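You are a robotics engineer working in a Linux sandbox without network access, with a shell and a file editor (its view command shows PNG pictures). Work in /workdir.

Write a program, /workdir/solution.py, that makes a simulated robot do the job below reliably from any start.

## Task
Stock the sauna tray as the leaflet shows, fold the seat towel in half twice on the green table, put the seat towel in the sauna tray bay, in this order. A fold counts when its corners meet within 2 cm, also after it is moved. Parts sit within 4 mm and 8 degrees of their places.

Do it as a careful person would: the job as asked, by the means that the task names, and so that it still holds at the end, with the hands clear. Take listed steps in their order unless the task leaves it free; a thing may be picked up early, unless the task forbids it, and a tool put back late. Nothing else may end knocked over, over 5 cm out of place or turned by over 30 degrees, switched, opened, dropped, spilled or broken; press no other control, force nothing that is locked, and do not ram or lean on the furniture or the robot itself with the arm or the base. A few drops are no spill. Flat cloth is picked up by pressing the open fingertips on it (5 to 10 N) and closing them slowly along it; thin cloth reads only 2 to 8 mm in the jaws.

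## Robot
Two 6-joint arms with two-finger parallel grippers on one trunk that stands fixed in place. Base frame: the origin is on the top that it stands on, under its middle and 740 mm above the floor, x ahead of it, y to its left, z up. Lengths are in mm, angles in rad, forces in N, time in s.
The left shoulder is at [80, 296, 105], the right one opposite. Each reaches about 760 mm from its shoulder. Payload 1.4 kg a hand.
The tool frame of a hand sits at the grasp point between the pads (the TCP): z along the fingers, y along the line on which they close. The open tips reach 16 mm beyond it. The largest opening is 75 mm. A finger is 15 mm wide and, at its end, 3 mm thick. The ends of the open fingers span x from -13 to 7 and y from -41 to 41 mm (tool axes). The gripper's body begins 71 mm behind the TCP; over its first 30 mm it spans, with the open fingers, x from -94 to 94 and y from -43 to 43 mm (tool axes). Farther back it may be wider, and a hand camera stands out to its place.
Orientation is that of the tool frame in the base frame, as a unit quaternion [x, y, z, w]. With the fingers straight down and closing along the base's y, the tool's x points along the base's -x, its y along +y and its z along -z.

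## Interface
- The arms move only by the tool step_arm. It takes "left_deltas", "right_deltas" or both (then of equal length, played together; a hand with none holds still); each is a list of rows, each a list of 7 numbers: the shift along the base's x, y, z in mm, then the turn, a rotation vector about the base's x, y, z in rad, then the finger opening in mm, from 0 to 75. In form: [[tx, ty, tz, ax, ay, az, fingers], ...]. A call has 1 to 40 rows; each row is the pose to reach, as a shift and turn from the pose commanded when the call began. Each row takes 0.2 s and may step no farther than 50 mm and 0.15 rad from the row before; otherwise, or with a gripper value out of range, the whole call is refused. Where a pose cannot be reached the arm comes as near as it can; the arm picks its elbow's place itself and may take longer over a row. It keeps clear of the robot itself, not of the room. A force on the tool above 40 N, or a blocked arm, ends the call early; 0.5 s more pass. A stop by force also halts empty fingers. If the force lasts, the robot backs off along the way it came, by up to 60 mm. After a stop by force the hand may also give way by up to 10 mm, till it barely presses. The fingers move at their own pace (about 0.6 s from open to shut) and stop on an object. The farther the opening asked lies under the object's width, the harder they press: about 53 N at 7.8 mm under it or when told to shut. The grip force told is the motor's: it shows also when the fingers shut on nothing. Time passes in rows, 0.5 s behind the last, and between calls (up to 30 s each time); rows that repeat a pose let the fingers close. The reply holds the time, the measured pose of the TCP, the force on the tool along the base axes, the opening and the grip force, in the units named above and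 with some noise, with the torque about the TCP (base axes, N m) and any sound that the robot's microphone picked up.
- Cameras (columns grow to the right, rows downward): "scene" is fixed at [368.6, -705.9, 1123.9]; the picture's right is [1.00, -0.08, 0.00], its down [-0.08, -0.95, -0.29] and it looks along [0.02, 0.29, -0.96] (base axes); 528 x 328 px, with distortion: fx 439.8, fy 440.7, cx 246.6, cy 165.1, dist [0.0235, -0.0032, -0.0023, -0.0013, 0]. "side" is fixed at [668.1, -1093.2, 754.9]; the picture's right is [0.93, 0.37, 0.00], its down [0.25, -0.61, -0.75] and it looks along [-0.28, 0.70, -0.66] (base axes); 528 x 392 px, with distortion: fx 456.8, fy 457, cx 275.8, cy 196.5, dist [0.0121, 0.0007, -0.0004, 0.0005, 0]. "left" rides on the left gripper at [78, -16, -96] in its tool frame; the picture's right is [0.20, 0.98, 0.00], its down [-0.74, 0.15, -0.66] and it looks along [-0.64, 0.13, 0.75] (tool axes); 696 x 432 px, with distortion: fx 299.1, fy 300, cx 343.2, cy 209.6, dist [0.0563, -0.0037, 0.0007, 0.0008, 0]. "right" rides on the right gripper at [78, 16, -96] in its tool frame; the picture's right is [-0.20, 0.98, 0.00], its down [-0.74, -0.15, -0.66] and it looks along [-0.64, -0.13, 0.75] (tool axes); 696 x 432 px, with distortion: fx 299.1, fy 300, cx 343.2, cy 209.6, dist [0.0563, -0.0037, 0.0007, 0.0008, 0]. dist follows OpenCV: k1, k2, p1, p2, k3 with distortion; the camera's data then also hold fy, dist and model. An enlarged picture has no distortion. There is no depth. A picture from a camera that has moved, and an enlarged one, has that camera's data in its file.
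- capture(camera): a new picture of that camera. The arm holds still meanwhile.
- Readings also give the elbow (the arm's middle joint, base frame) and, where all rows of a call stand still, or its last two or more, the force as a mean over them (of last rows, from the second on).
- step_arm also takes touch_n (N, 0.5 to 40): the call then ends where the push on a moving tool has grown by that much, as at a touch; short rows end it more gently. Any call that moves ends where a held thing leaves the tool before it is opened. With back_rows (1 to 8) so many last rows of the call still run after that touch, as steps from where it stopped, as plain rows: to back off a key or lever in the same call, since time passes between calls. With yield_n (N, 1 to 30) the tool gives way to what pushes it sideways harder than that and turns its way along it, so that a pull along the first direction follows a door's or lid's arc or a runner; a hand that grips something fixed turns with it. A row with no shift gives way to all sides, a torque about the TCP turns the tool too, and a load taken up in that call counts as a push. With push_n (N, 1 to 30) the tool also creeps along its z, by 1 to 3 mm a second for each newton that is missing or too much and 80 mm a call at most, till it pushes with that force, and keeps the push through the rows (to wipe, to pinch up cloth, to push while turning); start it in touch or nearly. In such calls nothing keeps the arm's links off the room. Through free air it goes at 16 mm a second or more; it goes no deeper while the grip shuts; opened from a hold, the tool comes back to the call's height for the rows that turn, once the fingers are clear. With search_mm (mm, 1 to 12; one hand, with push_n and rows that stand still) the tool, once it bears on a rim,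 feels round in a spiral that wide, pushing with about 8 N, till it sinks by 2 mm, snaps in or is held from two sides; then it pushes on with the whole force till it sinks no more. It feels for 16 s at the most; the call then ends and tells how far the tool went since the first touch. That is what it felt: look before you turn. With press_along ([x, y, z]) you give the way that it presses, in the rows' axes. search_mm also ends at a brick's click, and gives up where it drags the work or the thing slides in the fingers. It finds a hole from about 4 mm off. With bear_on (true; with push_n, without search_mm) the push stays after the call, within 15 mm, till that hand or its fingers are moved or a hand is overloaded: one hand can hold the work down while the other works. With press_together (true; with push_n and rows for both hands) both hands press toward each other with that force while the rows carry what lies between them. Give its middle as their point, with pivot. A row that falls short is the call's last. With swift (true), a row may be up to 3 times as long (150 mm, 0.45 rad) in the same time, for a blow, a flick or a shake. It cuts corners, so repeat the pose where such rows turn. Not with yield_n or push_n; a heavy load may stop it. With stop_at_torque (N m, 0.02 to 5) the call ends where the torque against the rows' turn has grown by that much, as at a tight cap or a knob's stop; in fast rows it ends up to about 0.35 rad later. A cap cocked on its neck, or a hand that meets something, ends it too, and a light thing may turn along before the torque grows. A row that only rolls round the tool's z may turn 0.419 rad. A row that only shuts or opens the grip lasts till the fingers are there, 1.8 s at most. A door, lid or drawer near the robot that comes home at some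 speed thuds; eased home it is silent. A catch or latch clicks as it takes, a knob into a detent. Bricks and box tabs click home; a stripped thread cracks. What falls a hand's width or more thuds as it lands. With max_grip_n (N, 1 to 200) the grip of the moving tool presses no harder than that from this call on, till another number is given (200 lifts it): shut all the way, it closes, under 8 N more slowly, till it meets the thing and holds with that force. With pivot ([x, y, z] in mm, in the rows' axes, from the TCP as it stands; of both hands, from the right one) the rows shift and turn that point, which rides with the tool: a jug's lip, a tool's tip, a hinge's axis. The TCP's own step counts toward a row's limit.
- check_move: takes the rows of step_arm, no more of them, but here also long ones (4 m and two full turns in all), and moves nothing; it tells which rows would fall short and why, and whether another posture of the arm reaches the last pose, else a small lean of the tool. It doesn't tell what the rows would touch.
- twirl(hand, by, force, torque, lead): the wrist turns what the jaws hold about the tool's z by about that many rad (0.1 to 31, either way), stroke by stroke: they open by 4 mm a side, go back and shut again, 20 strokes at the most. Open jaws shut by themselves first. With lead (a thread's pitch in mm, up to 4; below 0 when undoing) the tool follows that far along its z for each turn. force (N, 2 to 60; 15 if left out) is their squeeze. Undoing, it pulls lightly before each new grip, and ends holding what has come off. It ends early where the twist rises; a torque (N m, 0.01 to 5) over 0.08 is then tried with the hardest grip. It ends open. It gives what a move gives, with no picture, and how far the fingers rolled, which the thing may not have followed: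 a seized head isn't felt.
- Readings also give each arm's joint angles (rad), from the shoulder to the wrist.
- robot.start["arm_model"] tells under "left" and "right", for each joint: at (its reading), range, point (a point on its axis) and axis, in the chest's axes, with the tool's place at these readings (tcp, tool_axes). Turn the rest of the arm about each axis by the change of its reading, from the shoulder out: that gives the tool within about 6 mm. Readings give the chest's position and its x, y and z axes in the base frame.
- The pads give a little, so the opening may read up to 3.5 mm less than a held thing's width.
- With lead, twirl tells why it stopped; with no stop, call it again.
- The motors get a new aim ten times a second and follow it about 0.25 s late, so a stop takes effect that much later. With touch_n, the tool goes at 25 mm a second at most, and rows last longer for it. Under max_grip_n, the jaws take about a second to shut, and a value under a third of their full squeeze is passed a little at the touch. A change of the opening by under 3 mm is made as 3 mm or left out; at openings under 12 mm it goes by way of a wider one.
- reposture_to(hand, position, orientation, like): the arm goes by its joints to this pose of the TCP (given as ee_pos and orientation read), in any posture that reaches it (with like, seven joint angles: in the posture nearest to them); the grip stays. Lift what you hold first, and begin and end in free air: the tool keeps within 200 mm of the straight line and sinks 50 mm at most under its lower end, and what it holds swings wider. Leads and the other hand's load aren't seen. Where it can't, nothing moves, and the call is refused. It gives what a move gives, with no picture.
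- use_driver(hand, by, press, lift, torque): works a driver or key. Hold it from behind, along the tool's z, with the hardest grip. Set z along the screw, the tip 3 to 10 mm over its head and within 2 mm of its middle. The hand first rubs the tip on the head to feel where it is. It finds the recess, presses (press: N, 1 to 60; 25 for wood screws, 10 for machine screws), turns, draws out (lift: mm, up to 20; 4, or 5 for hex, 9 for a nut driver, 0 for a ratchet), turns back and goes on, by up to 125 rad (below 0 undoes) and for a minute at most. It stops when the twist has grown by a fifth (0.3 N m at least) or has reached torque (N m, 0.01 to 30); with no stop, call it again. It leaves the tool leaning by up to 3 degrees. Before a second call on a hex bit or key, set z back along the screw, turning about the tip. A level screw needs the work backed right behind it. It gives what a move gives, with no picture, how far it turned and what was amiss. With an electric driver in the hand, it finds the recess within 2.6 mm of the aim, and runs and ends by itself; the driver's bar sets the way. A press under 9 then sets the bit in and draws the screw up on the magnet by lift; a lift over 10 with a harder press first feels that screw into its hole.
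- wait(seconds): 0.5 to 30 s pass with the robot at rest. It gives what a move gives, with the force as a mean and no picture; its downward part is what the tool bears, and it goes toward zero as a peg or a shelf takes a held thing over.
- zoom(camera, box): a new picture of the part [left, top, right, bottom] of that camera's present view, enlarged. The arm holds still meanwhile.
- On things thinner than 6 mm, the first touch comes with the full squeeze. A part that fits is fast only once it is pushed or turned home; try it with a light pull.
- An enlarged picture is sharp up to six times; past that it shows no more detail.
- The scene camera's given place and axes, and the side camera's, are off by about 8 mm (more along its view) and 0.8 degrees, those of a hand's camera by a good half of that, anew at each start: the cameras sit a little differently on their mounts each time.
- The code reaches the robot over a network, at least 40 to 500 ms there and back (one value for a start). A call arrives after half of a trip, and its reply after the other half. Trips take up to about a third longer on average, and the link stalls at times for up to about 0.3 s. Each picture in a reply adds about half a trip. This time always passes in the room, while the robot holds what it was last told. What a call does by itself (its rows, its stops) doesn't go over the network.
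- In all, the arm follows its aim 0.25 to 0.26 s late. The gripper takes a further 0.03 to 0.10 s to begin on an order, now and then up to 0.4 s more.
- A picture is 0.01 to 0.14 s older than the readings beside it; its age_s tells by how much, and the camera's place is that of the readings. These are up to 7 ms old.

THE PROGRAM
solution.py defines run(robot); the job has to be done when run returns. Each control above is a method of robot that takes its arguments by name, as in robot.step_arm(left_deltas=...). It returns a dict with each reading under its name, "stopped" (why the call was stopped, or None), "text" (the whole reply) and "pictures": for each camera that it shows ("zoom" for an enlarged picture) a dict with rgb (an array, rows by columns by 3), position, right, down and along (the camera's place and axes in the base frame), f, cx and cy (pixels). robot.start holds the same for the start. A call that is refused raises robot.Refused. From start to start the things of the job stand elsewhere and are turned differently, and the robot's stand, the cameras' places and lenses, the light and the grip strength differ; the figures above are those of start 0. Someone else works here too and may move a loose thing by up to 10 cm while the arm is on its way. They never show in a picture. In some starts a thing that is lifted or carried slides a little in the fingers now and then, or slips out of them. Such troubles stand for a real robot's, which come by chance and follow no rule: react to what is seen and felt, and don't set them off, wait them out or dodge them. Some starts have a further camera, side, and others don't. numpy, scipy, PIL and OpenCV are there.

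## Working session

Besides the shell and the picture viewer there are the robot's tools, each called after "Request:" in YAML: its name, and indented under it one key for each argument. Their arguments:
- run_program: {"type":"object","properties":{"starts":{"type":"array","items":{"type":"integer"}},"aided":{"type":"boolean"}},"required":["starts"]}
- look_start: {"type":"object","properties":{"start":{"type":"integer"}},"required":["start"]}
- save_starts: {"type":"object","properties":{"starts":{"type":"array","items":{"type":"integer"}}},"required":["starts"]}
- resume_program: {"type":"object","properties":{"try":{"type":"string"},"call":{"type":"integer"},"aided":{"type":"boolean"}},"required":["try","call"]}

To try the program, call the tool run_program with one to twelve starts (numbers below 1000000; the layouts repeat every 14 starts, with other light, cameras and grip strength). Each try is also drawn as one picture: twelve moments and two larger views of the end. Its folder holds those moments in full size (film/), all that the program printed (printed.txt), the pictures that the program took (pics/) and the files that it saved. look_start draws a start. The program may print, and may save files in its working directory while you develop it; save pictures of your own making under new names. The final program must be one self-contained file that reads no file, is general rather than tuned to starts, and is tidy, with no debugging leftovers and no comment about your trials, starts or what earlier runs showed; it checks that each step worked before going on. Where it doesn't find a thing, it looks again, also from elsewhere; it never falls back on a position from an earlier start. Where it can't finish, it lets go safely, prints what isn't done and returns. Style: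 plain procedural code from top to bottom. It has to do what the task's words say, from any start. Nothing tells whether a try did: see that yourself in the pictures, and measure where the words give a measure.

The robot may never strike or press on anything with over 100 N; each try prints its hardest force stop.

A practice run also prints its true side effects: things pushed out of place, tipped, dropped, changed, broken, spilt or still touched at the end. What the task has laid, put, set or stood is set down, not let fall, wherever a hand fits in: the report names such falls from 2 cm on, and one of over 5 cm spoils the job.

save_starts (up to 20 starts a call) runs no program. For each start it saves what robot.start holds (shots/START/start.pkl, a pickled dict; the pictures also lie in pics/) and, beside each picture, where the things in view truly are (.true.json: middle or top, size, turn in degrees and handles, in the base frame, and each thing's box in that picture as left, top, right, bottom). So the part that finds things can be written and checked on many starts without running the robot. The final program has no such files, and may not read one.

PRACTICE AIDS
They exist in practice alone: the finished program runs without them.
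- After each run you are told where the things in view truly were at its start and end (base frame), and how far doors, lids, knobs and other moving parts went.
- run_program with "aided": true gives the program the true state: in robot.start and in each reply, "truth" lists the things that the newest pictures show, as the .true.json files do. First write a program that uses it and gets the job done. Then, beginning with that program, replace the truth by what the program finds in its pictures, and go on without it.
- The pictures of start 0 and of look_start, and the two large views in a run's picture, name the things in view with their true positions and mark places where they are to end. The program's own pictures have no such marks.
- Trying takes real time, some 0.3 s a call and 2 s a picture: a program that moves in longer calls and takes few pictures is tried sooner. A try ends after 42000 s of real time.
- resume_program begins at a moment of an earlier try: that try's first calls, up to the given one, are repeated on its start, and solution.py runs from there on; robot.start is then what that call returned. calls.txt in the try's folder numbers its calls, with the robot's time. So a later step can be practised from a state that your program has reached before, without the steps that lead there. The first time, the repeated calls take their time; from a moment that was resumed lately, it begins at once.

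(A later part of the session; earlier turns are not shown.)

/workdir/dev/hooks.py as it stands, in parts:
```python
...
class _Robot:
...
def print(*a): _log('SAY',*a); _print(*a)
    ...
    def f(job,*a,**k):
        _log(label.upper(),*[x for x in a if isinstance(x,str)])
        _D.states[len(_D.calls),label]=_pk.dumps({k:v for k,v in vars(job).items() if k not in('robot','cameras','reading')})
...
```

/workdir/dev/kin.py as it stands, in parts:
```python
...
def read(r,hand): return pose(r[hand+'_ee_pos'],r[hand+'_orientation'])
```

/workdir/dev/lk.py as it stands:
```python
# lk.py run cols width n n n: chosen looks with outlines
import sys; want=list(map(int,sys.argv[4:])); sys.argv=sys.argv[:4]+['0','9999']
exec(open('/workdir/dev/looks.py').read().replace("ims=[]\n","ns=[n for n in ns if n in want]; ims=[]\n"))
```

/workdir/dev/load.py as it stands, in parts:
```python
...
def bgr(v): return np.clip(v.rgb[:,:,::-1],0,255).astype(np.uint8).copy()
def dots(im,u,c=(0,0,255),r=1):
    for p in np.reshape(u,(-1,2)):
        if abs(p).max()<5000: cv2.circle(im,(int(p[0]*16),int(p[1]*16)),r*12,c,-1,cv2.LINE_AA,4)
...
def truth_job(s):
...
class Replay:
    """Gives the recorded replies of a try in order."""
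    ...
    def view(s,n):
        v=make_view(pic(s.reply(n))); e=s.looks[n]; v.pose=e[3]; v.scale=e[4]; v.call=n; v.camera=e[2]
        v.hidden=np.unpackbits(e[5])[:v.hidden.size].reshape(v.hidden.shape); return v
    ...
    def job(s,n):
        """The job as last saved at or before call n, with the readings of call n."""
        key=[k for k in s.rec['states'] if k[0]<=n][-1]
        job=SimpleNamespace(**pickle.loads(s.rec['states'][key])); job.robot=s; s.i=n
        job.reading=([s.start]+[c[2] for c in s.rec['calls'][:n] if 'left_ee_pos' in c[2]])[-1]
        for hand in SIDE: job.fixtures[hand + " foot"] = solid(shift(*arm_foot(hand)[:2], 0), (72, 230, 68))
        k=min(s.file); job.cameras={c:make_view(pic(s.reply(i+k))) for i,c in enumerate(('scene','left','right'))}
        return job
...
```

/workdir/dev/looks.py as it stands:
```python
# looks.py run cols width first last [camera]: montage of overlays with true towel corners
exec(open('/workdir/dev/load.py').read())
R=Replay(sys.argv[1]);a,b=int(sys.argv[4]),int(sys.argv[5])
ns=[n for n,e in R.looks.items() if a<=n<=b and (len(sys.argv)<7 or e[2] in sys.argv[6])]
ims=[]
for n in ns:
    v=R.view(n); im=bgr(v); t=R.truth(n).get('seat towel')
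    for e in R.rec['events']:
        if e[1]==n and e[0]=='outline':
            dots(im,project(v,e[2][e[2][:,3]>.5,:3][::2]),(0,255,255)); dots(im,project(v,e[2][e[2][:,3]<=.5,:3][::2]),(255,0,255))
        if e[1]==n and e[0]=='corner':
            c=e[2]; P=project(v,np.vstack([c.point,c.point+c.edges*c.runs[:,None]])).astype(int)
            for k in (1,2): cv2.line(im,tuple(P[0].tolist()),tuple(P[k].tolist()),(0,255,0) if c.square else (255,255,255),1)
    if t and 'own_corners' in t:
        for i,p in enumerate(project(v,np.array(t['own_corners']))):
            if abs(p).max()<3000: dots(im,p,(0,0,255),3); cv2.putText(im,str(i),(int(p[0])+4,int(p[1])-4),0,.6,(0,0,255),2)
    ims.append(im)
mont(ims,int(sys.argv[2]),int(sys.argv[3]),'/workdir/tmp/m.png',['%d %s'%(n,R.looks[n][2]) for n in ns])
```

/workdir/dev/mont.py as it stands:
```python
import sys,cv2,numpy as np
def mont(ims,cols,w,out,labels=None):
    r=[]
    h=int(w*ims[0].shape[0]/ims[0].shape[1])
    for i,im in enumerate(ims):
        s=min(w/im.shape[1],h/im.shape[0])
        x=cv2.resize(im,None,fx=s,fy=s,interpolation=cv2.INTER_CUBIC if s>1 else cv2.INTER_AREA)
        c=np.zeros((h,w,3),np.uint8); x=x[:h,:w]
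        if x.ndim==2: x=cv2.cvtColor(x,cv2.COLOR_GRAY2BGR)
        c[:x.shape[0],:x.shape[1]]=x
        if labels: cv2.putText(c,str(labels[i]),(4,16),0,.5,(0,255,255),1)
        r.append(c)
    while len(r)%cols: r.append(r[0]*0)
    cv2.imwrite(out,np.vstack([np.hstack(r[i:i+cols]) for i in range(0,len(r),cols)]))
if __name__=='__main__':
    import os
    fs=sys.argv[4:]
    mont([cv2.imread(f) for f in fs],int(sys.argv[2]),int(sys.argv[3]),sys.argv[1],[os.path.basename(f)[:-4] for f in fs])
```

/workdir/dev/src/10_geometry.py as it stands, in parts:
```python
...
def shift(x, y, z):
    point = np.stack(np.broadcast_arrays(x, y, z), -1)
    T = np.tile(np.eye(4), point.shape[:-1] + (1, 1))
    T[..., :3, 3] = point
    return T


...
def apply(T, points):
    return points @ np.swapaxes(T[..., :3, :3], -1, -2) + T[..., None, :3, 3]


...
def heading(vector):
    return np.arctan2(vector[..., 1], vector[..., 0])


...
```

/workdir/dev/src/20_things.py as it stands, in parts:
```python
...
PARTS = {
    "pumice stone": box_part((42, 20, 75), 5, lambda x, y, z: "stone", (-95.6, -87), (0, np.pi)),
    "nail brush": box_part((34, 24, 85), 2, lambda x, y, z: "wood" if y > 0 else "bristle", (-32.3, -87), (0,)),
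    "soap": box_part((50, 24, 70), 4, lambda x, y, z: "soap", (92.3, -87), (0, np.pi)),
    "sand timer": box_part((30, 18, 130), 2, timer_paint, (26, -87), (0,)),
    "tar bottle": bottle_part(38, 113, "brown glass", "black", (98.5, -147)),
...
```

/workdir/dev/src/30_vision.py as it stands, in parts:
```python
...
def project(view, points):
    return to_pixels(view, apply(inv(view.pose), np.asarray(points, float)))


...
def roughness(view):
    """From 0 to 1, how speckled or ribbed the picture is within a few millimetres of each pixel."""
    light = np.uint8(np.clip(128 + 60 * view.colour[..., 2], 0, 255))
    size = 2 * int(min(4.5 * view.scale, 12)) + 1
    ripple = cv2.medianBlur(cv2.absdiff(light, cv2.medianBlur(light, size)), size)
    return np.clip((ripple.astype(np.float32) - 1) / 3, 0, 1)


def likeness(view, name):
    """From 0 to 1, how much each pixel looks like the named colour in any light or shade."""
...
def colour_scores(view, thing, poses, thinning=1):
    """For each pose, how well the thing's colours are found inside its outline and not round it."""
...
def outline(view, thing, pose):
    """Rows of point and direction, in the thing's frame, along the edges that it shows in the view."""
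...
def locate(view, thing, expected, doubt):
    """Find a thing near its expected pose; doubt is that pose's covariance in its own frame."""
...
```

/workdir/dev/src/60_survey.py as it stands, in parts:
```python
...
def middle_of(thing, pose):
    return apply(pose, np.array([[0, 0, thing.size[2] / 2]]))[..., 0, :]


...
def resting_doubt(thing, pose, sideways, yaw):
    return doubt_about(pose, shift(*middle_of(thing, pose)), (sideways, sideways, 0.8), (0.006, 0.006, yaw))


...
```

View /workdir/tmp/m.png

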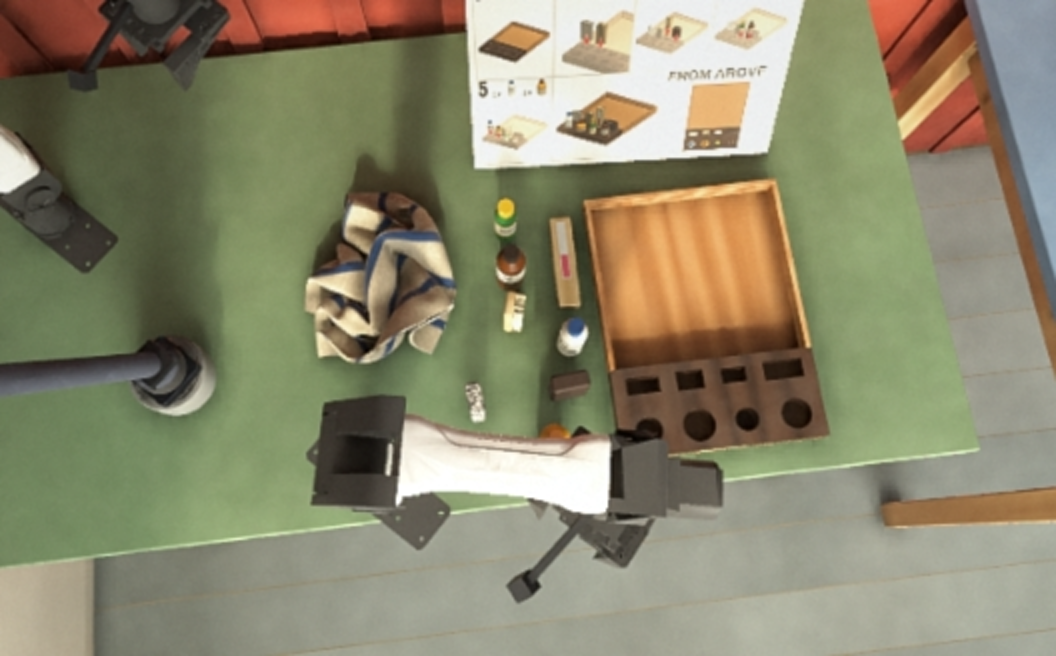

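```bash
cd /workdir/dev; cat src/20_things.py src/30_vision.py; grep -v locate ../runs/065_start117/log.txt | head -30 | cut -c1-200
```

```text
# ---------------------------------------------------------------- the things

# Colours relative to the table's green: log(red / green), log(blue / green), log(brightness).
COLOURS = {
    "table": (0.0, 0.0, 0.0),
    "brown glass": (0.5, -0.14, -0.5),
    "black": (0.27, 0.17, -0.65),
    "white": (0.14, 0.23, 0.6),
    "label": (0.17, 0.13, 0.45),
    "blue": (-0.29, 0.67, 0.1),
    "green": (-0.31, -0.33, -0.2),
    "yellow": (0.32, -0.84, 0.17),
    "orange": (0.5, -0.74, -0.16),
    "brown cap": (0.59, -0.23, -0.25),
    "soap": (0.32, 0.09, -0.72),
    "wood": (0.26, -0.04, 0.48),
    "bristle": (0.2, 0.03, 0.22),
    "pink": (0.82, 0.42, 0.33),
    "stone": (0.16, 0.19, 0.14),
    "insert": (0.35, 0.1, -0.38),
    "tray": (0.49, -0.16, 0.05),
    "paper": (0.15, 0.22, 0.7),
    "wall": (0.82, 0.09, -0.3),
}
ROUGH = {"stone": True, "bristle": True, "wood": False}
GREY = np.array([0.15, 0.22], np.float32)
COLOUR_INDEX = {name: i for i, name in enumerate(COLOURS)}


def rounded_box(size, radius):
    """Vertices of an upright box with rounded edges."""
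    size = np.array(size, float)
    directions = unit(grid([0, 0.5, 1], [0, 0.5, 1], [0, 0.5, 1])[1:])
    corner = size / 2 - radius + radius * directions
    return np.vstack([corner * sign for sign in grid([-1, 1], [-1, 1], [-1, 1])]) + [0, 0, size[2] / 2]


def rings(profile, count=48):
    """Vertices of a solid of revolution, from its (radius, height) pairs."""
    angle = np.arange(count) * 2 * np.pi / count
    return np.vstack([np.c_[r * np.cos(angle), r * np.sin(angle), np.full(count, z)] for r, z in profile])


def box_skin(size, paint, step):
    """Rows of point, normal, area and colour that cover an upright box."""
    rows = []
    for axis in range(3):
        counts = [1 if i == axis else max(2, round(size[i] / step)) for i in range(3)]
        face = grid(*[(np.arange(n) + 0.5) / n - 0.5 for n in counts]) * size + [0, 0, size[2] / 2]
        area = np.prod(size) / size[axis] / len(face)
        for normal in (np.eye(3)[axis], -np.eye(3)[axis]):
            rows += [[*p, *normal, area, COLOUR_INDEX[paint(*p)]] for p in face + normal * size[axis] / 2]
    return np.array(rows)


def box_thing(size, radius, paint, step, **more):
    return SimpleNamespace(size=np.array(size, float), round=False, pieces=[rounded_box(size, radius)], edges=None,
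                           skin=box_skin(size, paint, step), **more)


def box_part(size, radius, paint, pocket, turns):
    """A box-shaped part; turns are the headings in its pocket that look the same."""
    return box_thing(size, radius, paint, 7, pocket=pocket, turns=np.array(turns))


def bottle_part(width, height, body, cap, pocket):
    r, neck, shoulder, label = width / 2, height - 16.0, height - 28.0, (height - 72.0, height - 42.0)
    bands = [(0, 0, r, 0, body), (r, 0, r, label[0], body), (r, label[0], r, label[1], "label"),
             (r, label[1], r, shoulder, body), (r, shoulder, 10, neck, body),
             (10, neck, 10, height, cap), (10, height, 0, height, cap)]
    rows = []
    for r0, z0, r1, z1, colour in bands:
        length = np.hypot(r1 - r0, z1 - z0)
        count = int(np.ceil(length / 10))
        for share, angle in grid((np.arange(count) + 0.5) / count, np.arange(10) * np.pi / 5):
            radius, out = r0 + share * (r1 - r0), np.array([np.cos(angle), np.sin(angle)])
            rows.append([*radius * out, z0 + share * (z1 - z0), *out * (z1 - z0) / length, (r0 - r1) / length,
                         radius * np.pi / 5 * length / count, COLOUR_INDEX[colour]])
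    pieces = [rings([(r - 1, 0), (r, 1), (r, shoulder), (10, neck)]), rings([(10, neck), (10, height)])]
    return SimpleNamespace(size=np.array([width, width, height], float), round=True, pieces=pieces, edges=None,
                           skin=np.array(rows), pocket=pocket, turns=np.arange(24) * np.pi / 12)


def timer_paint(x, y, z):
    if y > -8.9 or abs(x) > 5 or not 42 < z < 123:
        return "wood"
    return "pink" if z < 77 else "white"


# The parts in the order of the leaflet's steps, each with its pocket in the tray's frame.
PARTS = {
    "pumice stone": box_part((42, 20, 75), 5, lambda x, y, z: "stone", (-95.6, -87), (0, np.pi)),
    "nail brush": box_part((34, 24, 85), 2, lambda x, y, z: "wood" if y > 0 else "bristle", (-32.3, -87), (0,)),
    "soap": box_part((50, 24, 70), 4, lambda x, y, z: "soap", (92.3, -87), (0, np.pi)),
    "sand timer": box_part((30, 18, 130), 2, timer_paint, (26, -87), (0,)),
    "tar bottle": bottle_part(38, 113, "brown glass", "black", (98.5, -147)),
    "birch bottle": bottle_part(29, 98, "green", "yellow", (33, -147)),
    "honey bottle": bottle_part(41, 80, "orange", "brown cap", (-30.3, -147)),
    "lotion bottle": bottle_part(34, 103, "white", "blue", (-96.5, -147)),
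}
PARTS["nail brush"].pieces = [rounded_box((34, 12, 85), 3) + [0, 6, 0], rounded_box((29.5, 12, 81), 1) + [0, -6, 2]]

# The tray's frame: origin under its middle, y from the pockets towards the bay.
TRAY_SIZE, TRAY_FLOOR, BAY_SIZE, BAY_MIDDLE = (270.0, 360.0, 30.0), 5.0, (256.0, 235.0), (0.0, 55.5)


def edge_line(start, end, step):
    """Rows of point and direction along a straight edge."""
    start, end = np.array(start, float), np.array(end, float)
    count = max(2, int(norm(end - start) / step))
    share = (np.arange(count)[:, None] + 0.5) / count
    return np.c_[start + share * (end - start), np.tile(unit(end - start), (count, 1))]


def edge_rectangle(x, y, z, width, depth, step):
    corners = np.array([[-1, -1, 0], [1, -1, 0], [1, 1, 0], [-1, 1, 0]]) * [width / 2, depth / 2, 0] + [x, y, z]
    return np.vstack([edge_line(corners[i - 1], corners[i], step) for i in range(4)])


def tray_edges():
    """The tray's rim and the mouths of its pockets, which are 2 mm wider than their parts."""
    width, depth, top = TRAY_SIZE
    rows = [edge_rectangle(0, 0, top, width, depth, 8), edge_rectangle(*BAY_MIDDLE, top, *BAY_SIZE, 8)]
    for part in PARTS.values():
        if part.round:
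            mouth = rings([(part.size[0] / 2 + 1, 0)], 28)
            rows.append(np.c_[mouth + [*part.pocket, top], np.cross([0, 0, 1], unit(mouth))])
        else:
            rows.append(edge_rectangle(*part.pocket, top, *part.size[:2] + 2, 4))
    return np.vstack(rows)


TRAY = box_thing(TRAY_SIZE, 0, lambda x, y, z: "insert" if y < -62 else "tray", 25)
TRAY.edges = tray_edges()
LEAFLET, LEAFLET_LEAN = box_thing((420, 2, 297), 0, lambda x, y, z: "paper", 35), -0.47


# ---------------------------------------------------------------- pictures

def make_view(picture, green=(-0.08, -0.28, 4.8), doubt=0.18):
    """A picture without distortion, with its lens, its given pose and its colours relative to the table's.

    The table's colour is looked for within the doubt of the given green.
    """
    lens = np.array([[picture["f"], 0, picture["cx"]], [0, picture.get("fy", picture["f"]), picture["cy"]], [0, 0, 1]])
    rgb, hidden = picture["rgb"].astype(np.float32), np.zeros(picture["rgb"].shape[:2], np.uint8)
    if "dist" in picture:
        maps = cv2.initUndistortRectifyMap(lens, np.array(picture["dist"], float), None, lens, hidden.shape[::-1], cv2.CV_32FC1)
        rgb = cv2.remap(rgb, *maps, cv2.INTER_LINEAR, borderMode=cv2.BORDER_REPLICATE)
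        hidden = cv2.remap(hidden, *maps, cv2.INTER_NEAREST, borderValue=1)
    rgb = cv2.GaussianBlur(rgb, (0, 0), 0.7)
    pose = shift(*picture["position"])
    pose[:3, :3] = Rotation.from_matrix(np.array([picture["right"], picture["down"], picture["along"]]).T).as_matrix()
    log = np.log(rgb + 8)
    colour = np.dstack([log[..., 0] - log[..., 1], log[..., 2] - log[..., 1], log.mean(2)])
    samples = colour[::3, ::3]
    for reach in (doubt, doubt, 0.08):
        table = (norm(samples[..., :2] - green[:2], axis=2) < reach) & (samples[..., 2] > 3.6)
        green = np.median(samples[table], 0) if table.mean() > 0.02 else np.float32(green)
    return SimpleNamespace(rgb=rgb, lens=lens, pose=pose, green=green, colour=colour - green, size=np.array(rgb.shape[1::-1]),
                           hidden=hidden, floor=-np.inf, likeness={}, scale=lens[0, 0] / (abs(pose[2, 3]) + 100))


def to_pixels(view, points):
    """Pixels of points that are given in the camera's frame."""
    return points[..., :2] / np.maximum(points[..., 2:], 1) * view.lens.diagonal()[:2] + view.lens[:2, 2]


def project(view, points):
    return to_pixels(view, apply(inv(view.pose), np.asarray(points, float)))


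def unproject(view, pixels, height):
    """Where the pixels' rays meet a level plane."""
    flat = (np.asarray(pixels, float) - view.lens[:2, 2]) / view.lens.diagonal()[:2]
    rays = np.concatenate([flat, np.ones_like(flat[..., :1])], -1) @ view.pose[:3, :3].T
    return view.pose[:3, 3] + rays * (height - view.pose[2, 3]) / np.minimum(rays[..., 2:], -1e-3)


def sample(image, pixels, outside=0):
    if not pixels.size:
        return np.zeros(pixels.shape[:-1] + image.shape[2:])
    rows = pixels.reshape(-1, pixels.shape[-2], 2).astype(np.float32)
    values = [cv2.remap(image, block, None, cv2.INTER_LINEAR, borderValue=(outside,) * 4)
              for block in np.split(rows, range(30000, len(rows), 30000))]
    return np.concatenate(values).reshape(pixels.shape[:-1] + image.shape[2:])


def hide(view, points):
    """Mark the picture as covered by the convex body with these vertices."""
    local = apply(inv(view.pose), points)
    if (local[:, 2] > 5).sum() > 2:
        hull = cv2.convexHull(np.clip(to_pixels(view, local[local[:, 2] > 5]), -30000, 30000).astype(np.int32))
        cv2.fillConvexPoly(view.hidden, hull, 1)
        cv2.polylines(view.hidden, [hull], True, 1, 3)


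def in_sight(view, pixels):
    return sample(view.hidden.astype(np.float32), pixels, 1) < 0.01


def roughness(view):
    """From 0 to 1, how speckled or ribbed the picture is within a few millimetres of each pixel."""
    light = np.uint8(np.clip(128 + 60 * view.colour[..., 2], 0, 255))
    size = 2 * int(min(4.5 * view.scale, 12)) + 1
    ripple = cv2.medianBlur(cv2.absdiff(light, cv2.medianBlur(light, size)), size)
    return np.clip((ripple.astype(np.float32) - 1) / 3, 0, 1)


def likeness(view, name):
    """From 0 to 1, how much each pixel looks like the named colour in any light or shade."""
    if name not in view.likeness:
        target = np.array(COLOURS[name], np.float32)
        spread = 0.07 + 0.22 * norm(target[:2] - GREY)
        off = (view.colour - target) / np.float32([spread, spread, 0.5])
        off[..., 2] *= np.where((off[..., 2] < 0) & (target[2] > 0.2), 0.7, 1)
        if norm(target[:2] - GREY) < 0.2:
            off[..., 0] *= np.where(off[..., 0] > 0, 0.5, 1)
        view.likeness[name] = 1 / (1 + ((off ** 2).sum(2) / 3) ** 2)
        if target[2] > 0.4:
            view.likeness[name] = np.maximum(view.likeness[name], np.float32(0.7) * (view.rgb[..., :2].min(2) > 246))
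        if name in ROUGH and view.scale > 0.9:
            view.likeness[name] *= 1 - 0.6 * abs(roughness(view) - ROUGH[name])
    return view.likeness[name]


def colour_scores(view, thing, poses, thinning=1):
    """For each pose, how well the thing's colours are found inside its outline and not round it."""
    if not 0 < len(poses) <= 3000:
        blocks = [colour_scores(view, thing, poses[i:i + 3000], thinning) for i in range(0, len(poses), 3000)]
        return np.concatenate([np.zeros(0), *blocks])
    skin = thing.skin[np.random.default_rng(0).permutation(len(thing.skin))[::thinning]]
    colours = skin[:, 7].astype(int)
    maps = {i: likeness(view, list(COLOURS)[i]) for i in set(colours)}
    local = inv(view.pose) @ poses
    points = apply(local, skin[:, :3])
    pixels = to_pixels(view, points)
    normals = skin[:, 3:6] @ np.swapaxes(local[:, :3, :3], 1, 2)
    facing = np.maximum(-(normals * unit(points)).sum(-1), 0) * skin[:, 6]
    seen = facing * in_sight(view, pixels)
    areas = np.array([(0.4 * facing + 0.6 * seen)[:, colours == i].sum(1) + 1 for i in maps])
    matches = np.array([(sample(maps[i], pixels[:, colours == i]) * seen[:, colours == i]).sum(1) for i in maps])
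    inside = (matches / areas ** 0.6).sum(0) / (areas ** 0.4).sum(0)

    outward = rings([(1, 0)], 12)[:, :2]
    extreme = np.take_along_axis(pixels, (pixels @ outward.T).argmax(1)[..., None], 1)
    margin = np.sqrt(thinning ** 0.5 * skin[:, 6].mean()) * view.lens[0, 0] / np.maximum(points[:, :1, 2:], 20)
    ring = extreme + margin * outward
    ring = np.hstack([ring + share * (np.roll(ring, 1, 1) - ring) for share in (0, 0.25, 0.5, 0.75)])
    same = np.max(list(maps.values()), 0) * (1 - view.hidden)
    return inside - 0.6 * sample(same, ring, 0.2).mean(1)


def outline(view, thing, pose):
    """Rows of point and direction, in the thing's frame, along the edges that it shows in the view."""
    if thing.edges is not None:
        return thing.edges
    local = inv(view.pose) @ pose
    flat = [to_pixels(view, apply(local, piece)).astype(np.float32) for piece in thing.pieces]
    hulls = [cv2.convexHull(pixels, returnPoints=False)[:, 0] for pixels in flat]
    rows = []
    for i, piece in enumerate(thing.pieces):
        loop = piece[np.r_[hulls[i], hulls[i][0]]]
        along = np.r_[0, np.cumsum(norm(np.diff(to_pixels(view, apply(local, loop)), axis=0), axis=1))]
        at = np.linspace(0, along[-1], 120 if i == 0 else 40, endpoint=False)
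        points = np.stack([np.interp(at, along, axis) for axis in loop.T], 1)
        directions = unit(np.diff(loop, axis=0))[np.searchsorted(along, at, "right") - 1]
        others = [flat[j][hulls[j]] for j in range(len(flat)) if j != i]
        free = [all(cv2.pointPolygonTest(other, (float(u), float(v)), True) < -1 for other in others)
                for u, v in to_pixels(view, apply(local, points))]
        rows.append(np.c_[points, directions][free])
    rows = np.vstack(rows)
    return rows[apply(pose, rows[:, :3])[:, 2] > view.floor]


def edge_pixels(view, edges, pose):
    """The edges' pixels and their unit directions along and across."""
    pixels = project(view, apply(pose, edges[:, :3]))
    along = unit(project(view, apply(pose, edges[:, :3] + 0.1 * edges[:, 3:])) - pixels)
    return pixels, along, along[:, ::-1] * [1, -1]


def edge_scores(view, edges, poses, blur):
    """For poses close to the first, how well their edges fall on the picture's."""
    image = cv2.GaussianBlur(np.log(view.rgb + 12), (0, 0), blur)
    gx, gy = blur * cv2.Sobel(image, -1, 1, 0), blur * cv2.Sobel(image, -1, 0, 1)
    xx, xy, yy = (gx * gx).sum(2), (gx * gy).sum(2), (gy * gy).sum(2)
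    field = np.dstack([xx - yy, 2 * xy]) * ((1 - view.hidden) / (xx + yy + 0.3))[..., None]
    angle = 2 * heading(edge_pixels(view, edges, poses[0])[2])
    found = sample(field, project(view, apply(poses, edges[:, :3])))
    return (found[..., 0] @ np.cos(angle) + found[..., 1] @ np.sin(angle)) / len(edges)


def fit_edges(view, thing, pose, expected, doubt, reach):
    """Move a pose till the thing's edges lie on the picture's, searching about reach pixels across them.

    Gives the pose, the information that the picture holds about it, and the share of the edges
    in sight that was found.
    """
    length = 2 if thing.edges is not None else np.clip(3 * view.scale, 2, 7)
    for width in np.geomspace(reach, 1, 10):
        edges = outline(view, thing, pose)
        pixels, along, across = edge_pixels(view, edges, pose)
        steps = np.arange(-2.5 * width - 1.5, 2.5 * width + 1.6, 0.5)
        lines = pixels[:, None] + across[:, None] * steps[:, None]
        profile = np.mean([sample(view.rgb, lines + k * along[:, None]) for k in np.linspace(-length, length, 7)], 0)
        change, grey = profile[:, 2:] - profile[:, :-2], unit(profile[:, 1:-1] + 8)
        lighter = (change * grey).sum(2, keepdims=True)
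        slope = np.hypot(lighter[..., 0], 2 * norm(change - lighter * grey, axis=2)) / np.sqrt(profile.mean((1, 2)) + 10)[:, None]
        before, middle, after = slope[:, :-2], slope[:, 1:-1], slope[:, 2:]
        peaks = (middle >= before) * (middle >= after) * np.sqrt(middle) * np.exp(-0.5 * (steps[2:-2] / width) ** 2)
        best = np.arange(len(edges)), peaks.argmax(1)
        bend = np.minimum(before[best] - 2 * middle[best] + after[best], -1e-6)
        offset = steps[2:-2][best[1]] + np.clip(0.25 * (before[best] - after[best]) / bend, -0.5, 0.5)
        seen = in_sight(view, lines[:, [0, -1]]).all(1)
        weight = seen * (peaks[best] > 0) * np.minimum(middle[best] / 0.7, 1) ** 2 / (1 + (1.5 * offset / width) ** 2)
        nudged = project(view, apply(pose @ to_pose(np.eye(6) * 1e-4), edges[:, :3]))
        jacobian = ((nudged - pixels) * across).sum(-1).T / 1e-4
        trust = (1 if thing.edges is not None else 0.25 / (1 + (0.5 * view.scale) ** 2)) / width
        information = trust * jacobian.T @ (jacobian * weight[:, None])
        pull = trust * jacobian.T @ (weight * offset) - inv(doubt) @ to_vector(inv(expected) @ pose)
        pose = pose @ to_pose(np.linalg.solve(information + inv(doubt), pull))
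    return pose, information, weight.sum() / max(seen.sum(), 20)


def doubt_about(pose, centre, shifts, turns):
    """The covariance, in the pose's frame, of shifts along and turns about the axes of the pose centre."""
    spread = np.r_[np.broadcast_to(shifts, 3), np.broadcast_to(turns, 3)]
    moves = to_vector(inv(pose) @ centre @ to_pose(np.diag(spread) * 1e-3) @ inv(centre) @ pose) * 1e3
    return moves.T @ moves


DRAWS = np.vstack([np.zeros(6), np.random.default_rng(0).normal(size=(399, 6))])


def locate(view, thing, expected, doubt):
    """Find a thing near its expected pose; doubt is that pose's covariance in its own frame."""
    pose, spread = expected, np.linalg.cholesky(doubt + 1e-10 * np.eye(6))
    for scale in (1.4, 0.7, 0.35, 0.2):
        poses = pose @ to_pose(scale * np.roll(DRAWS, int(scale * 10), 1) @ spread.T)
        cost = (to_vector(inv(expected) @ poses) @ inv(spread).T) ** 2
        pose = poses[(colour_scores(view, thing, poses) - 0.004 * cost.sum(1)).argmax()]
    if thing.edges is not None:
        for scale, blur in ((0.3, 4), (0.15, 3), (0.07, 2)):
            poses = pose @ to_pose(scale * np.vstack([np.roll(DRAWS, k, 1) for k in range(3)]) @ spread.T)
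            pose = poses[edge_scores(view, thing.edges, poses, blur).argmax()]
    pose, information, share = fit_edges(view, thing, pose, expected, doubt + 1e-10 * np.eye(6), 4)
    return SimpleNamespace(pose=pose, information=information, share=share,
                           colour=colour_scores(view, thing, pose[None])[0])
4 t6   step r 20 d -248.5 -57.9 141.3 at -89 -595 272 F -1 -1 1 gap 75.1 0.0  
5 t8   step r 6 d -78.7 39.4 58.8 at -168 -556 328 F -0 1 -2 gap 75.1 0.1  
5 t8 SURVEY
8 t8 FIND_PARTS scene
62 t8 CALIBRATE
63 t53   step r 20 d 402.0 23.0 -95.3 at 235 -535 237 F 0 -0 -0 gap 75.1 0.0  
64 t54   step r 3 d 1.7 46.2 -74.9 at 237 -488 161 F -0 0 0 gap 75.1 0.0  
65 t54  fit share 0.79 right 1 1 0.1 0.1 0.2 2.1 3.1 -1.3 | -0.7 0.8 -1.2 -0.6 -1.3 -2.5 tray 511.5 -506.2
66 t56   step r 5 d 147.7 -14.2 28.6 at 382 -502 187 F -0 0 -1 gap 75.1 0.0  
67 t56  fit share 0.90 right 2 2 0.3 0.1 0.3 2.7 3.7 -1.4 | -0.4 0.6 -0.5 -0.7 -1.8 -10.7 tray 507.0 -502.0
68 t59   step r 8 d -50.2 91.8 -25.8 at 332 -412 164 F 1 -0 -1 gap 75.1 0.0  
69 t59  fit share 0.81 right 3 3 0.4 0.2 0.3 2.5 4.0 -1.3 | -0.4 0.8 0.4 -2.0 -1.1 -8.2 tray 507.1 -505.6
70 t63   step r 13 d 21.5 -20.5 11.0 at 355 -432 174 F -0 1 1 gap 75.1 0.0  
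71 t63  fit share 0.91 right 4 4 0.4 0.5 0.2 2.2 4.1 -1.4 | -0.2 0.7 0.3 -2.3 -1.4 -11.2 tray 504.5 -504.4
72 t66   step r 6 d 123.4 63.4 78.3 at 477 -367 254 F -2 0 -1 gap 75.1 0.0  
73 t66  fit share 0.89 right 5 5 0.5 0.3 0.4 2.2 4.4 -1.3 | -0.2 0.7 0.3 -2.5 -0.5 -12.0 tray 504.1 -504.3
74 t70   step r 14 d -40.3 -88.0 -48.7 at 437 -457 206 F 1 -0 -0 gap 75.1 0.2  
75 t70  fit share 0.75 right 6 6 0.5 -0.1 0.3 2.8 4.3 -1.4 | -0.1 0.6 0.6 -3.4 0.5 -14.1 tray 503.0 -502.6
76 t74   step r 12 d -146.8 85.8 7.3 at 290 -372 211 F 0 1 0 gap 75.1 0.1  
77 t74  fit share 0.82 right 7 7 0.6 -0.0 0.3 2.7 4.5 -1.1 | -0.1 0.7 1.0 -3.4 -0.1 -13.3 tray 502.8 -504.0
78 t77   step r 8 d 10.7 -60.8 -7.1 at 300 -431 204 F -0 0 1 gap 75.1 0.0  
79 t77  fit share 0.85 right 8 8 0.7 -0.1 0.4 2.6 4.5 -1.1 | -0.1 0.7 1.2 -2.8 -0.5 -12.9 tray 503.1 -504.2
80 t80   step r 8 d 100.6 -188.9 -22.6 at 400 -622 182 F -2 1 -2 gap 75.1 0.0  
81 t80  fit share 0.85 right 8 9 0.7 0.2 0.3 2.3 4.5 -1.1 | -0.2 0.7 1.8 -2.5 -1.8 -11.8 tray 503.9 -504.7
81 t80 STOCK pumice stone
81 t80 LOOK_OVER pumice stone
82 t85   step r 20 d -349.4 -69.6 153.0 at 54 -690 336 F -0 -0 0 gap 75.1 0.0  
83 t88   step r 12 d -223.0 134.8 -4.3 at -171 -554 333 F -0 -1 1 gap 75.1 0.1  
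93 t88 FIND_PARTS scene
116 t109   step r 20 d 456.9 139.9 -106.8 at 286 -415 224 F 1 -0 0 gap 75.1 0.0  
```

```bash
cd /workdir/dev; sed -n 1,165p ../runs/065_start117/log.txt | grep locate | awk '{print}' | cut -c1-150 | awk '!s[$1]++' ; python lk.py 065_start117 4 400 8 9 10 11 12 13 14 15 16 17 18 19
```

```text
7 t8   locate 7 scene tray col 0.74 share 0.89 moved 12.1 8.3 -14.6 | -0.2 0.3 0.2 
8 t8   locate 8 scene leaflet col 0.64 share 0.10 moved 9.9 14.0 7.1 | -0.0 -3.4 6.7 
23 t8   locate 23 scene lotion bottle col 0.55 share 0.72 moved 1.7 3.4 -0.0 | -0.0 -0.3 -0.8 err -1.5 6.4 -0.5
24 t8   locate 24 scene honey bottle col 0.51 share 0.53 moved -1.5 -1.3 -0.1 | -0.0 -0.2 -0.1 err -1.6 6.7 -0.1
25 t8   locate 25 scene honey bottle col 0.33 share 0.21 moved 1.8 0.0 0.0 | -0.0 -3.0 -0.0 err 4.3 240.1 -19.5
26 t8   locate 26 scene honey bottle col 0.24 share 0.43 moved 0.2 1.0 -0.0 | -0.0 -0.0 -0.7 err 156.2 201.0 -0.0
27 t8   locate 27 scene honey bottle col 0.52 share 0.55 moved -1.5 -1.3 -0.1 | -0.0 -0.2 -0.2 err -1.7 6.7 -0.1
28 t8   locate 28 scene honey bottle col 0.26 share 0.07 moved -0.0 -0.0 0.7 | -0.0 -0.2 0.0 err 211.5 64.5 -14.5
29 t8   locate 29 scene honey bottle col 0.22 share 0.27 moved 0.1 0.7 0.0 | -0.0 0.0 -0.2 err 92.1 412.7 0.0
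30 t8   locate 30 scene honey bottle col 0.27 share 0.22 moved 5.6 -0.0 -0.0 | 0.0 -8.2 -0.0 err 75.7 399.7 -19.5
31 t8   locate 31 scene birch bottle col 0.63 share 0.64 moved 1.4 0.4 -0.0 | 0.0 -0.2 0.6 err -1.7 6.4 -0.0
32 t8   locate 32 scene tar bottle col 0.60 share 0.40 moved -0.0 0.5 -0.0 | 0.0 -0.1 -0.0 err -2.1 6.5 -0.5
33 t8   locate 33 scene tar bottle col 0.44 share 0.14 moved 1.9 0.9 0.0 | 0.0 0.0 0.1 err -76.0 -149.1 -0.5
34 t8   locate 34 scene tar bottle col 0.46 share 0.20 moved 0.8 0.0 -1.5 | -0.0 -2.3 0.0 err -70.0 216.1 -38.0
35 t8   locate 35 scene tar bottle col 0.38 share 0.28 moved -0.4 -0.0 -0.8 | -0.0 1.3 -0.0 err -126.6 71.0 -38.0
36 t8   locate 36 scene tar bottle col 0.26 share 0.12 moved -2.2 -1.8 -0.0 | -0.0 -0.0 0.2 err -24.2 -339.8 29.5
37 t8   locate 37 scene tar bottle col 0.37 share 0.28 moved -0.1 0.0 2.4 | -0.0 -0.1 -0.0 err -32.4 -255.9 -8.0
38 t8   locate 38 scene tar bottle col 0.23 share 0.04 moved 0.5 -0.0 -1.4 | 0.0 -0.4 -0.0 err 77.1 -144.9 -33.0
39 t8   locate 39 scene sand timer col 0.63 share 0.53 moved -0.9 0.1 -1.8 | -0.0 1.3 -0.1 err -0.9 6.3 -0.1
40 t8   locate 40 scene sand timer col 0.54 share 0.06 moved 5.6 0.0 -1.4 | -0.0 -4.3 0.0 err 41.7 -107.4 5.0
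41 t8   locate 41 scene sand timer col 0.55 share 0.06 moved 0.0 -3.6 0.4 | -3.3 -0.0 0.0 err 107.7 -204.1 11.0
42 t8   locate 42 scene sand timer col 0.53 share 0.04 moved -2.3 0.0 1.3 | -0.0 2.5 -0.0 err 148.5 -146.7 5.0
43 t8   locate 43 scene sand timer col 0.50 share 0.02 moved -0.2 0.2 0.0 | 0.0 -0.0 -0.1 err 96.0 -212.2 61.0
44 t8   locate 44 scene sand timer col 0.49 share 0.29 moved 0.2 -0.8 0.0 | 0.1 -0.0 -1.6 err -35.2 -24.5 56.0
45 t8   locate 45 scene sand timer col 0.30 share 0.16 moved 0.9 -0.2 0.0 | 0.0 -0.0 1.0 err 288.5 -35.4 56.0
46 t8   locate 46 scene soap col 0.76 share 0.45 moved -2.4 2.6 -0.1 | -0.3 0.1 6.0 err -1.3 6.4 -0.1
47 t8   locate 47 scene nail brush col 0.38 share 0.09 moved -0.0 0.1 -1.6 | 0.0 -0.1 0.0 err 435.6 -37.5 -30.9
48 t8   locate 48 scene nail brush col 0.37 share 0.19 moved 0.3 0.1 -2.4 | 0.0 -1.0 0.0 err 428.2 -16.9 -30.9
49 t8   locate 49 scene nail brush col 0.40 share 0.22 moved -2.4 -0.0 0.5 | 0.0 1.0 -0.0 err 425.1 -16.6 -31.0
50 t8   locate 50 scene nail brush col 0.35 share 0.23 moved 0.7 -0.5 -0.0 | 0.0 -0.0 -2.5 err -33.3 237.5 -0.5
51 t8   locate 51 scene nail brush col 0.39 share 0.24 moved -0.0 -0.3 0.0 | -0.0 0.0 1.9 err -53.7 90.0 -0.5
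52 t8   locate 52 scene nail brush col 0.41 share 0.05 moved 1.1 0.0 -0.1 | -0.0 -1.3 -0.0 err 122.2 -126.0 -26.0
53 t8   locate 53 scene nail brush col 0.34 share 0.16 moved 5.1 -0.0 0.8 | 0.0 -3.7 -0.0 err 346.6 95.6 -31.0
54 t8   locate 54 scene pumice stone col 0.64 share 0.51 moved 2.6 -1.5 -0.0 | -0.2 -0.1 5.9 err -2.2 4.8 -0.5
55 t8   locate 55 scene pumice stone col 0.20 share 0.17 moved 1.4 0.6 -0.1 | 0.0 0.0 0.2 err 493.7 -7.0 -0.6
56 t8   locate 56 scene pumice stone col 0.37 share 0.13 moved 0.2 0.3 -0.0 | 0.0 -0.0 -0.1 err 22.7 123.8 -0.5
57 t8   locate 57 scene pumice stone col 0.24 share 0.18 moved 1.4 2.4 -0.1 | 0.0 0.0 -0.7 err 492.4 -7.2 -0.6
58 t8   locate 58 scene pumice stone col 0.19 share 0.23 moved -1.1 -2.5 0.1 | 0.0 0.0 -0.0 err 512.6 -26.2 -0.4
59 t8   locate 59 scene pumice stone col 0.50 share 0.53 moved 0.0 -4.4 -0.0 | -7.7 -0.0 0.0 err 407.7 128.0 -17.0
60 t8   locate 60 scene pumice stone col 0.64 share 0.52 moved 2.7 -1.4 -0.0 | -0.2 -0.1 5.9 err -2.3 5.0 -0.5
65 t54   locate 65 right tray col 0.52 share 0.79 moved 30.7 -3.4 30.7 | 2.2 -2.9 0.4 err 18.1 -16.2 30.6
```

View /workdir/tmp/m.png

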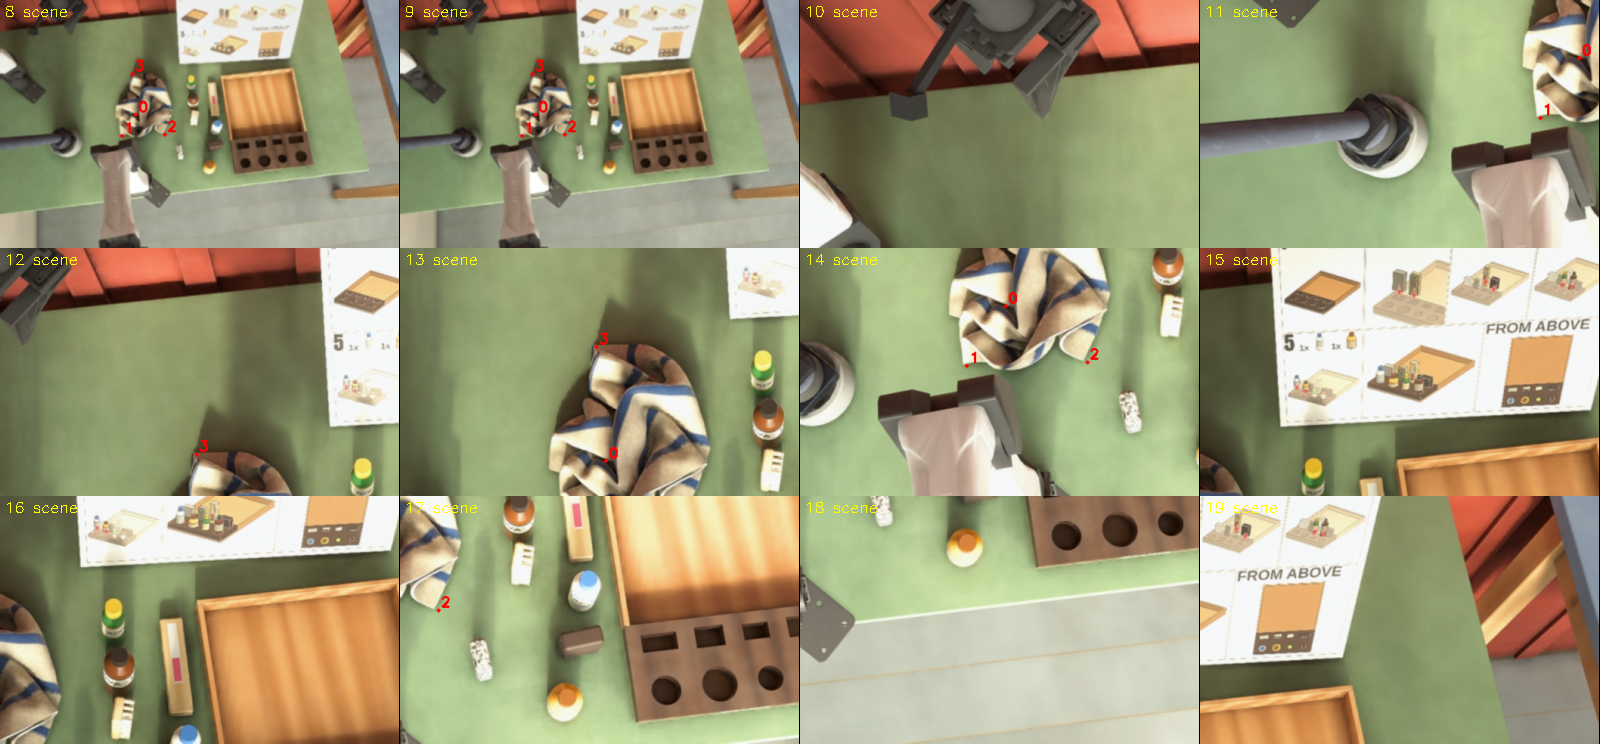

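```bash
cd /workdir/dev; grep -h "scene leaflet" ../runs/065*/log.txt | cut -c1-90 | awk '{printf "%s/%s  ", $8,$10} NR%4==0{print ""}'; cat > t87.py <<'E'
exec(open('/workdir/dev/load.py').read())
R=Replay('065_start117'); job=R.job(62); tj=truth_job(117)
print('leaflet',job.leaflet[:3,3],np.degrees(heading(job.leaflet[:3,0])),'true',tj.leaflet[:3,3],np.degrees(heading(tj.leaflet[:3,0])), 'leaflet' in tj.truth)
P=shift(-1.7,6.4,0)@tj.poses['nail brush']; part=PARTS['nail brush']; ims=[]
for n in (13,14,16,17):
    v=R.view(n); f=locate(v,part,P,resting_doubt(part,P,3,.12)); print(n,v.scale,colour_scores(v,part,P[None]),colour_scores(v,part,P[None],8),f.colour,f.share)
    c=project(v,middle_of(part,P)[None])[0].astype(int); sl=np.s_[max(c[1]-45,0):c[1]+45,max(c[0]-45,0):c[0]+45]
    im=bgr(v); dots(im,project(v,apply(f.pose,outline(v,part,f.pose)[::3,:3])))
    if n>14: ims+=[im[sl]]+[cv2.cvtColor(np.uint8(255*m[sl]),cv2.COLOR_GRAY2BGR) for m in (likeness(v,'wood'),likeness(v,'bristle'),roughness(v))]
    print(v.colour[c[1],c[0]-8:c[0]+9:4],v.rgb[c[1],c[0]-8:c[0]+9:4])
mont(ims,4,300,'/workdir/tmp/m.png',['']*8)
E
python t87.py
```

```text
0.79/0.40  0.76/0.35  0.76/0.47  0.79/0.24  
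0.59/0.88  0.53/0.20  0.69/0.12  0.60/0.15  
0.64/0.10  0.66/0.17  0.56/0.06  0.66/0.23  
0.78/0.40  0.78/0.26  0.78/0.69  0.81/0.22  
0.76/0.70  0.76/0.73  0.76/0.72  0.65/0.29  
0.71/0.52  0.71/0.50  0.73/0.29  0.69/0.38  
0.81/0.50  0.82/0.52  0.81/0.47  0.76/0.27  
0.74/0.31  0.61/0.90  0.59/0.31  0.61/0.31  
leaflet [ 198.77 -501.5    -0.02] 134.30838054724842 true [ 661.76 -298.24    0.  ] -45.0 False
13 0.9908039866775119 [0.32] [0.25] 0.34364893362865434 0.7409470058064355
[[0.08 0.24 0.55]
 [0.08 0.24 0.56]
 [0.15 0.13 0.4 ]
 [0.17 0.11 0.36]
 [0.15 0.13 0.41]] [[246.72 248.06 222.03]
 [248.23 249.43 224.4 ]
 [229.45 215.98 173.58]
 [224.07 205.68 161.81]
 [232.88 217.32 173.46]]
14 1.0427944066279748 [0.25] [0.2] 0.27691542470329883 0.7606730470061897
[[0.11 0.3  0.39]
 [0.11 0.31 0.39]
 [0.13 0.21 0.34]
 [0.17 0.12 0.25]
 [0.17 0.17 0.29]] [[247.3  249.67 244.57]
 [246.07 248.13 246.48]
 [245.06 241.57 216.46]
 [239.01 225.26 182.45]
 [242.83 230.2  195.9 ]]
16 0.9941632752842317 [0.36] [0.31] 0.41600823394554376 0.7146622516232867
[[0.14 0.11 0.76]
 [0.14 0.09 0.76]
 [0.19 0.1  0.59]
 [0.2  0.09 0.47]
 [0.2  0.08 0.53]] [[245.05 233.39 179.41]
 [246.7  234.09 176.93]
 [212.02 191.88 145.6 ]
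 [190.21 168.64 126.99]
 [202.85 181.17 135.07]]
17 1.0474005132218331 [0.23] [0.18] 0.2549655061521719 0.7372583784157083
[[0.11 0.31 0.37]
 [0.11 0.31 0.37]
 [0.15 0.16 0.27]
 [0.17 0.12 0.24]
 [0.15 0.16 0.29]] [[246.24 247.84 245.98]
 [247.63 249.   247.67]
 [240.   231.86 197.75]
 [239.6  226.9  186.57]
 [246.66 238.24 203.  ]]
```

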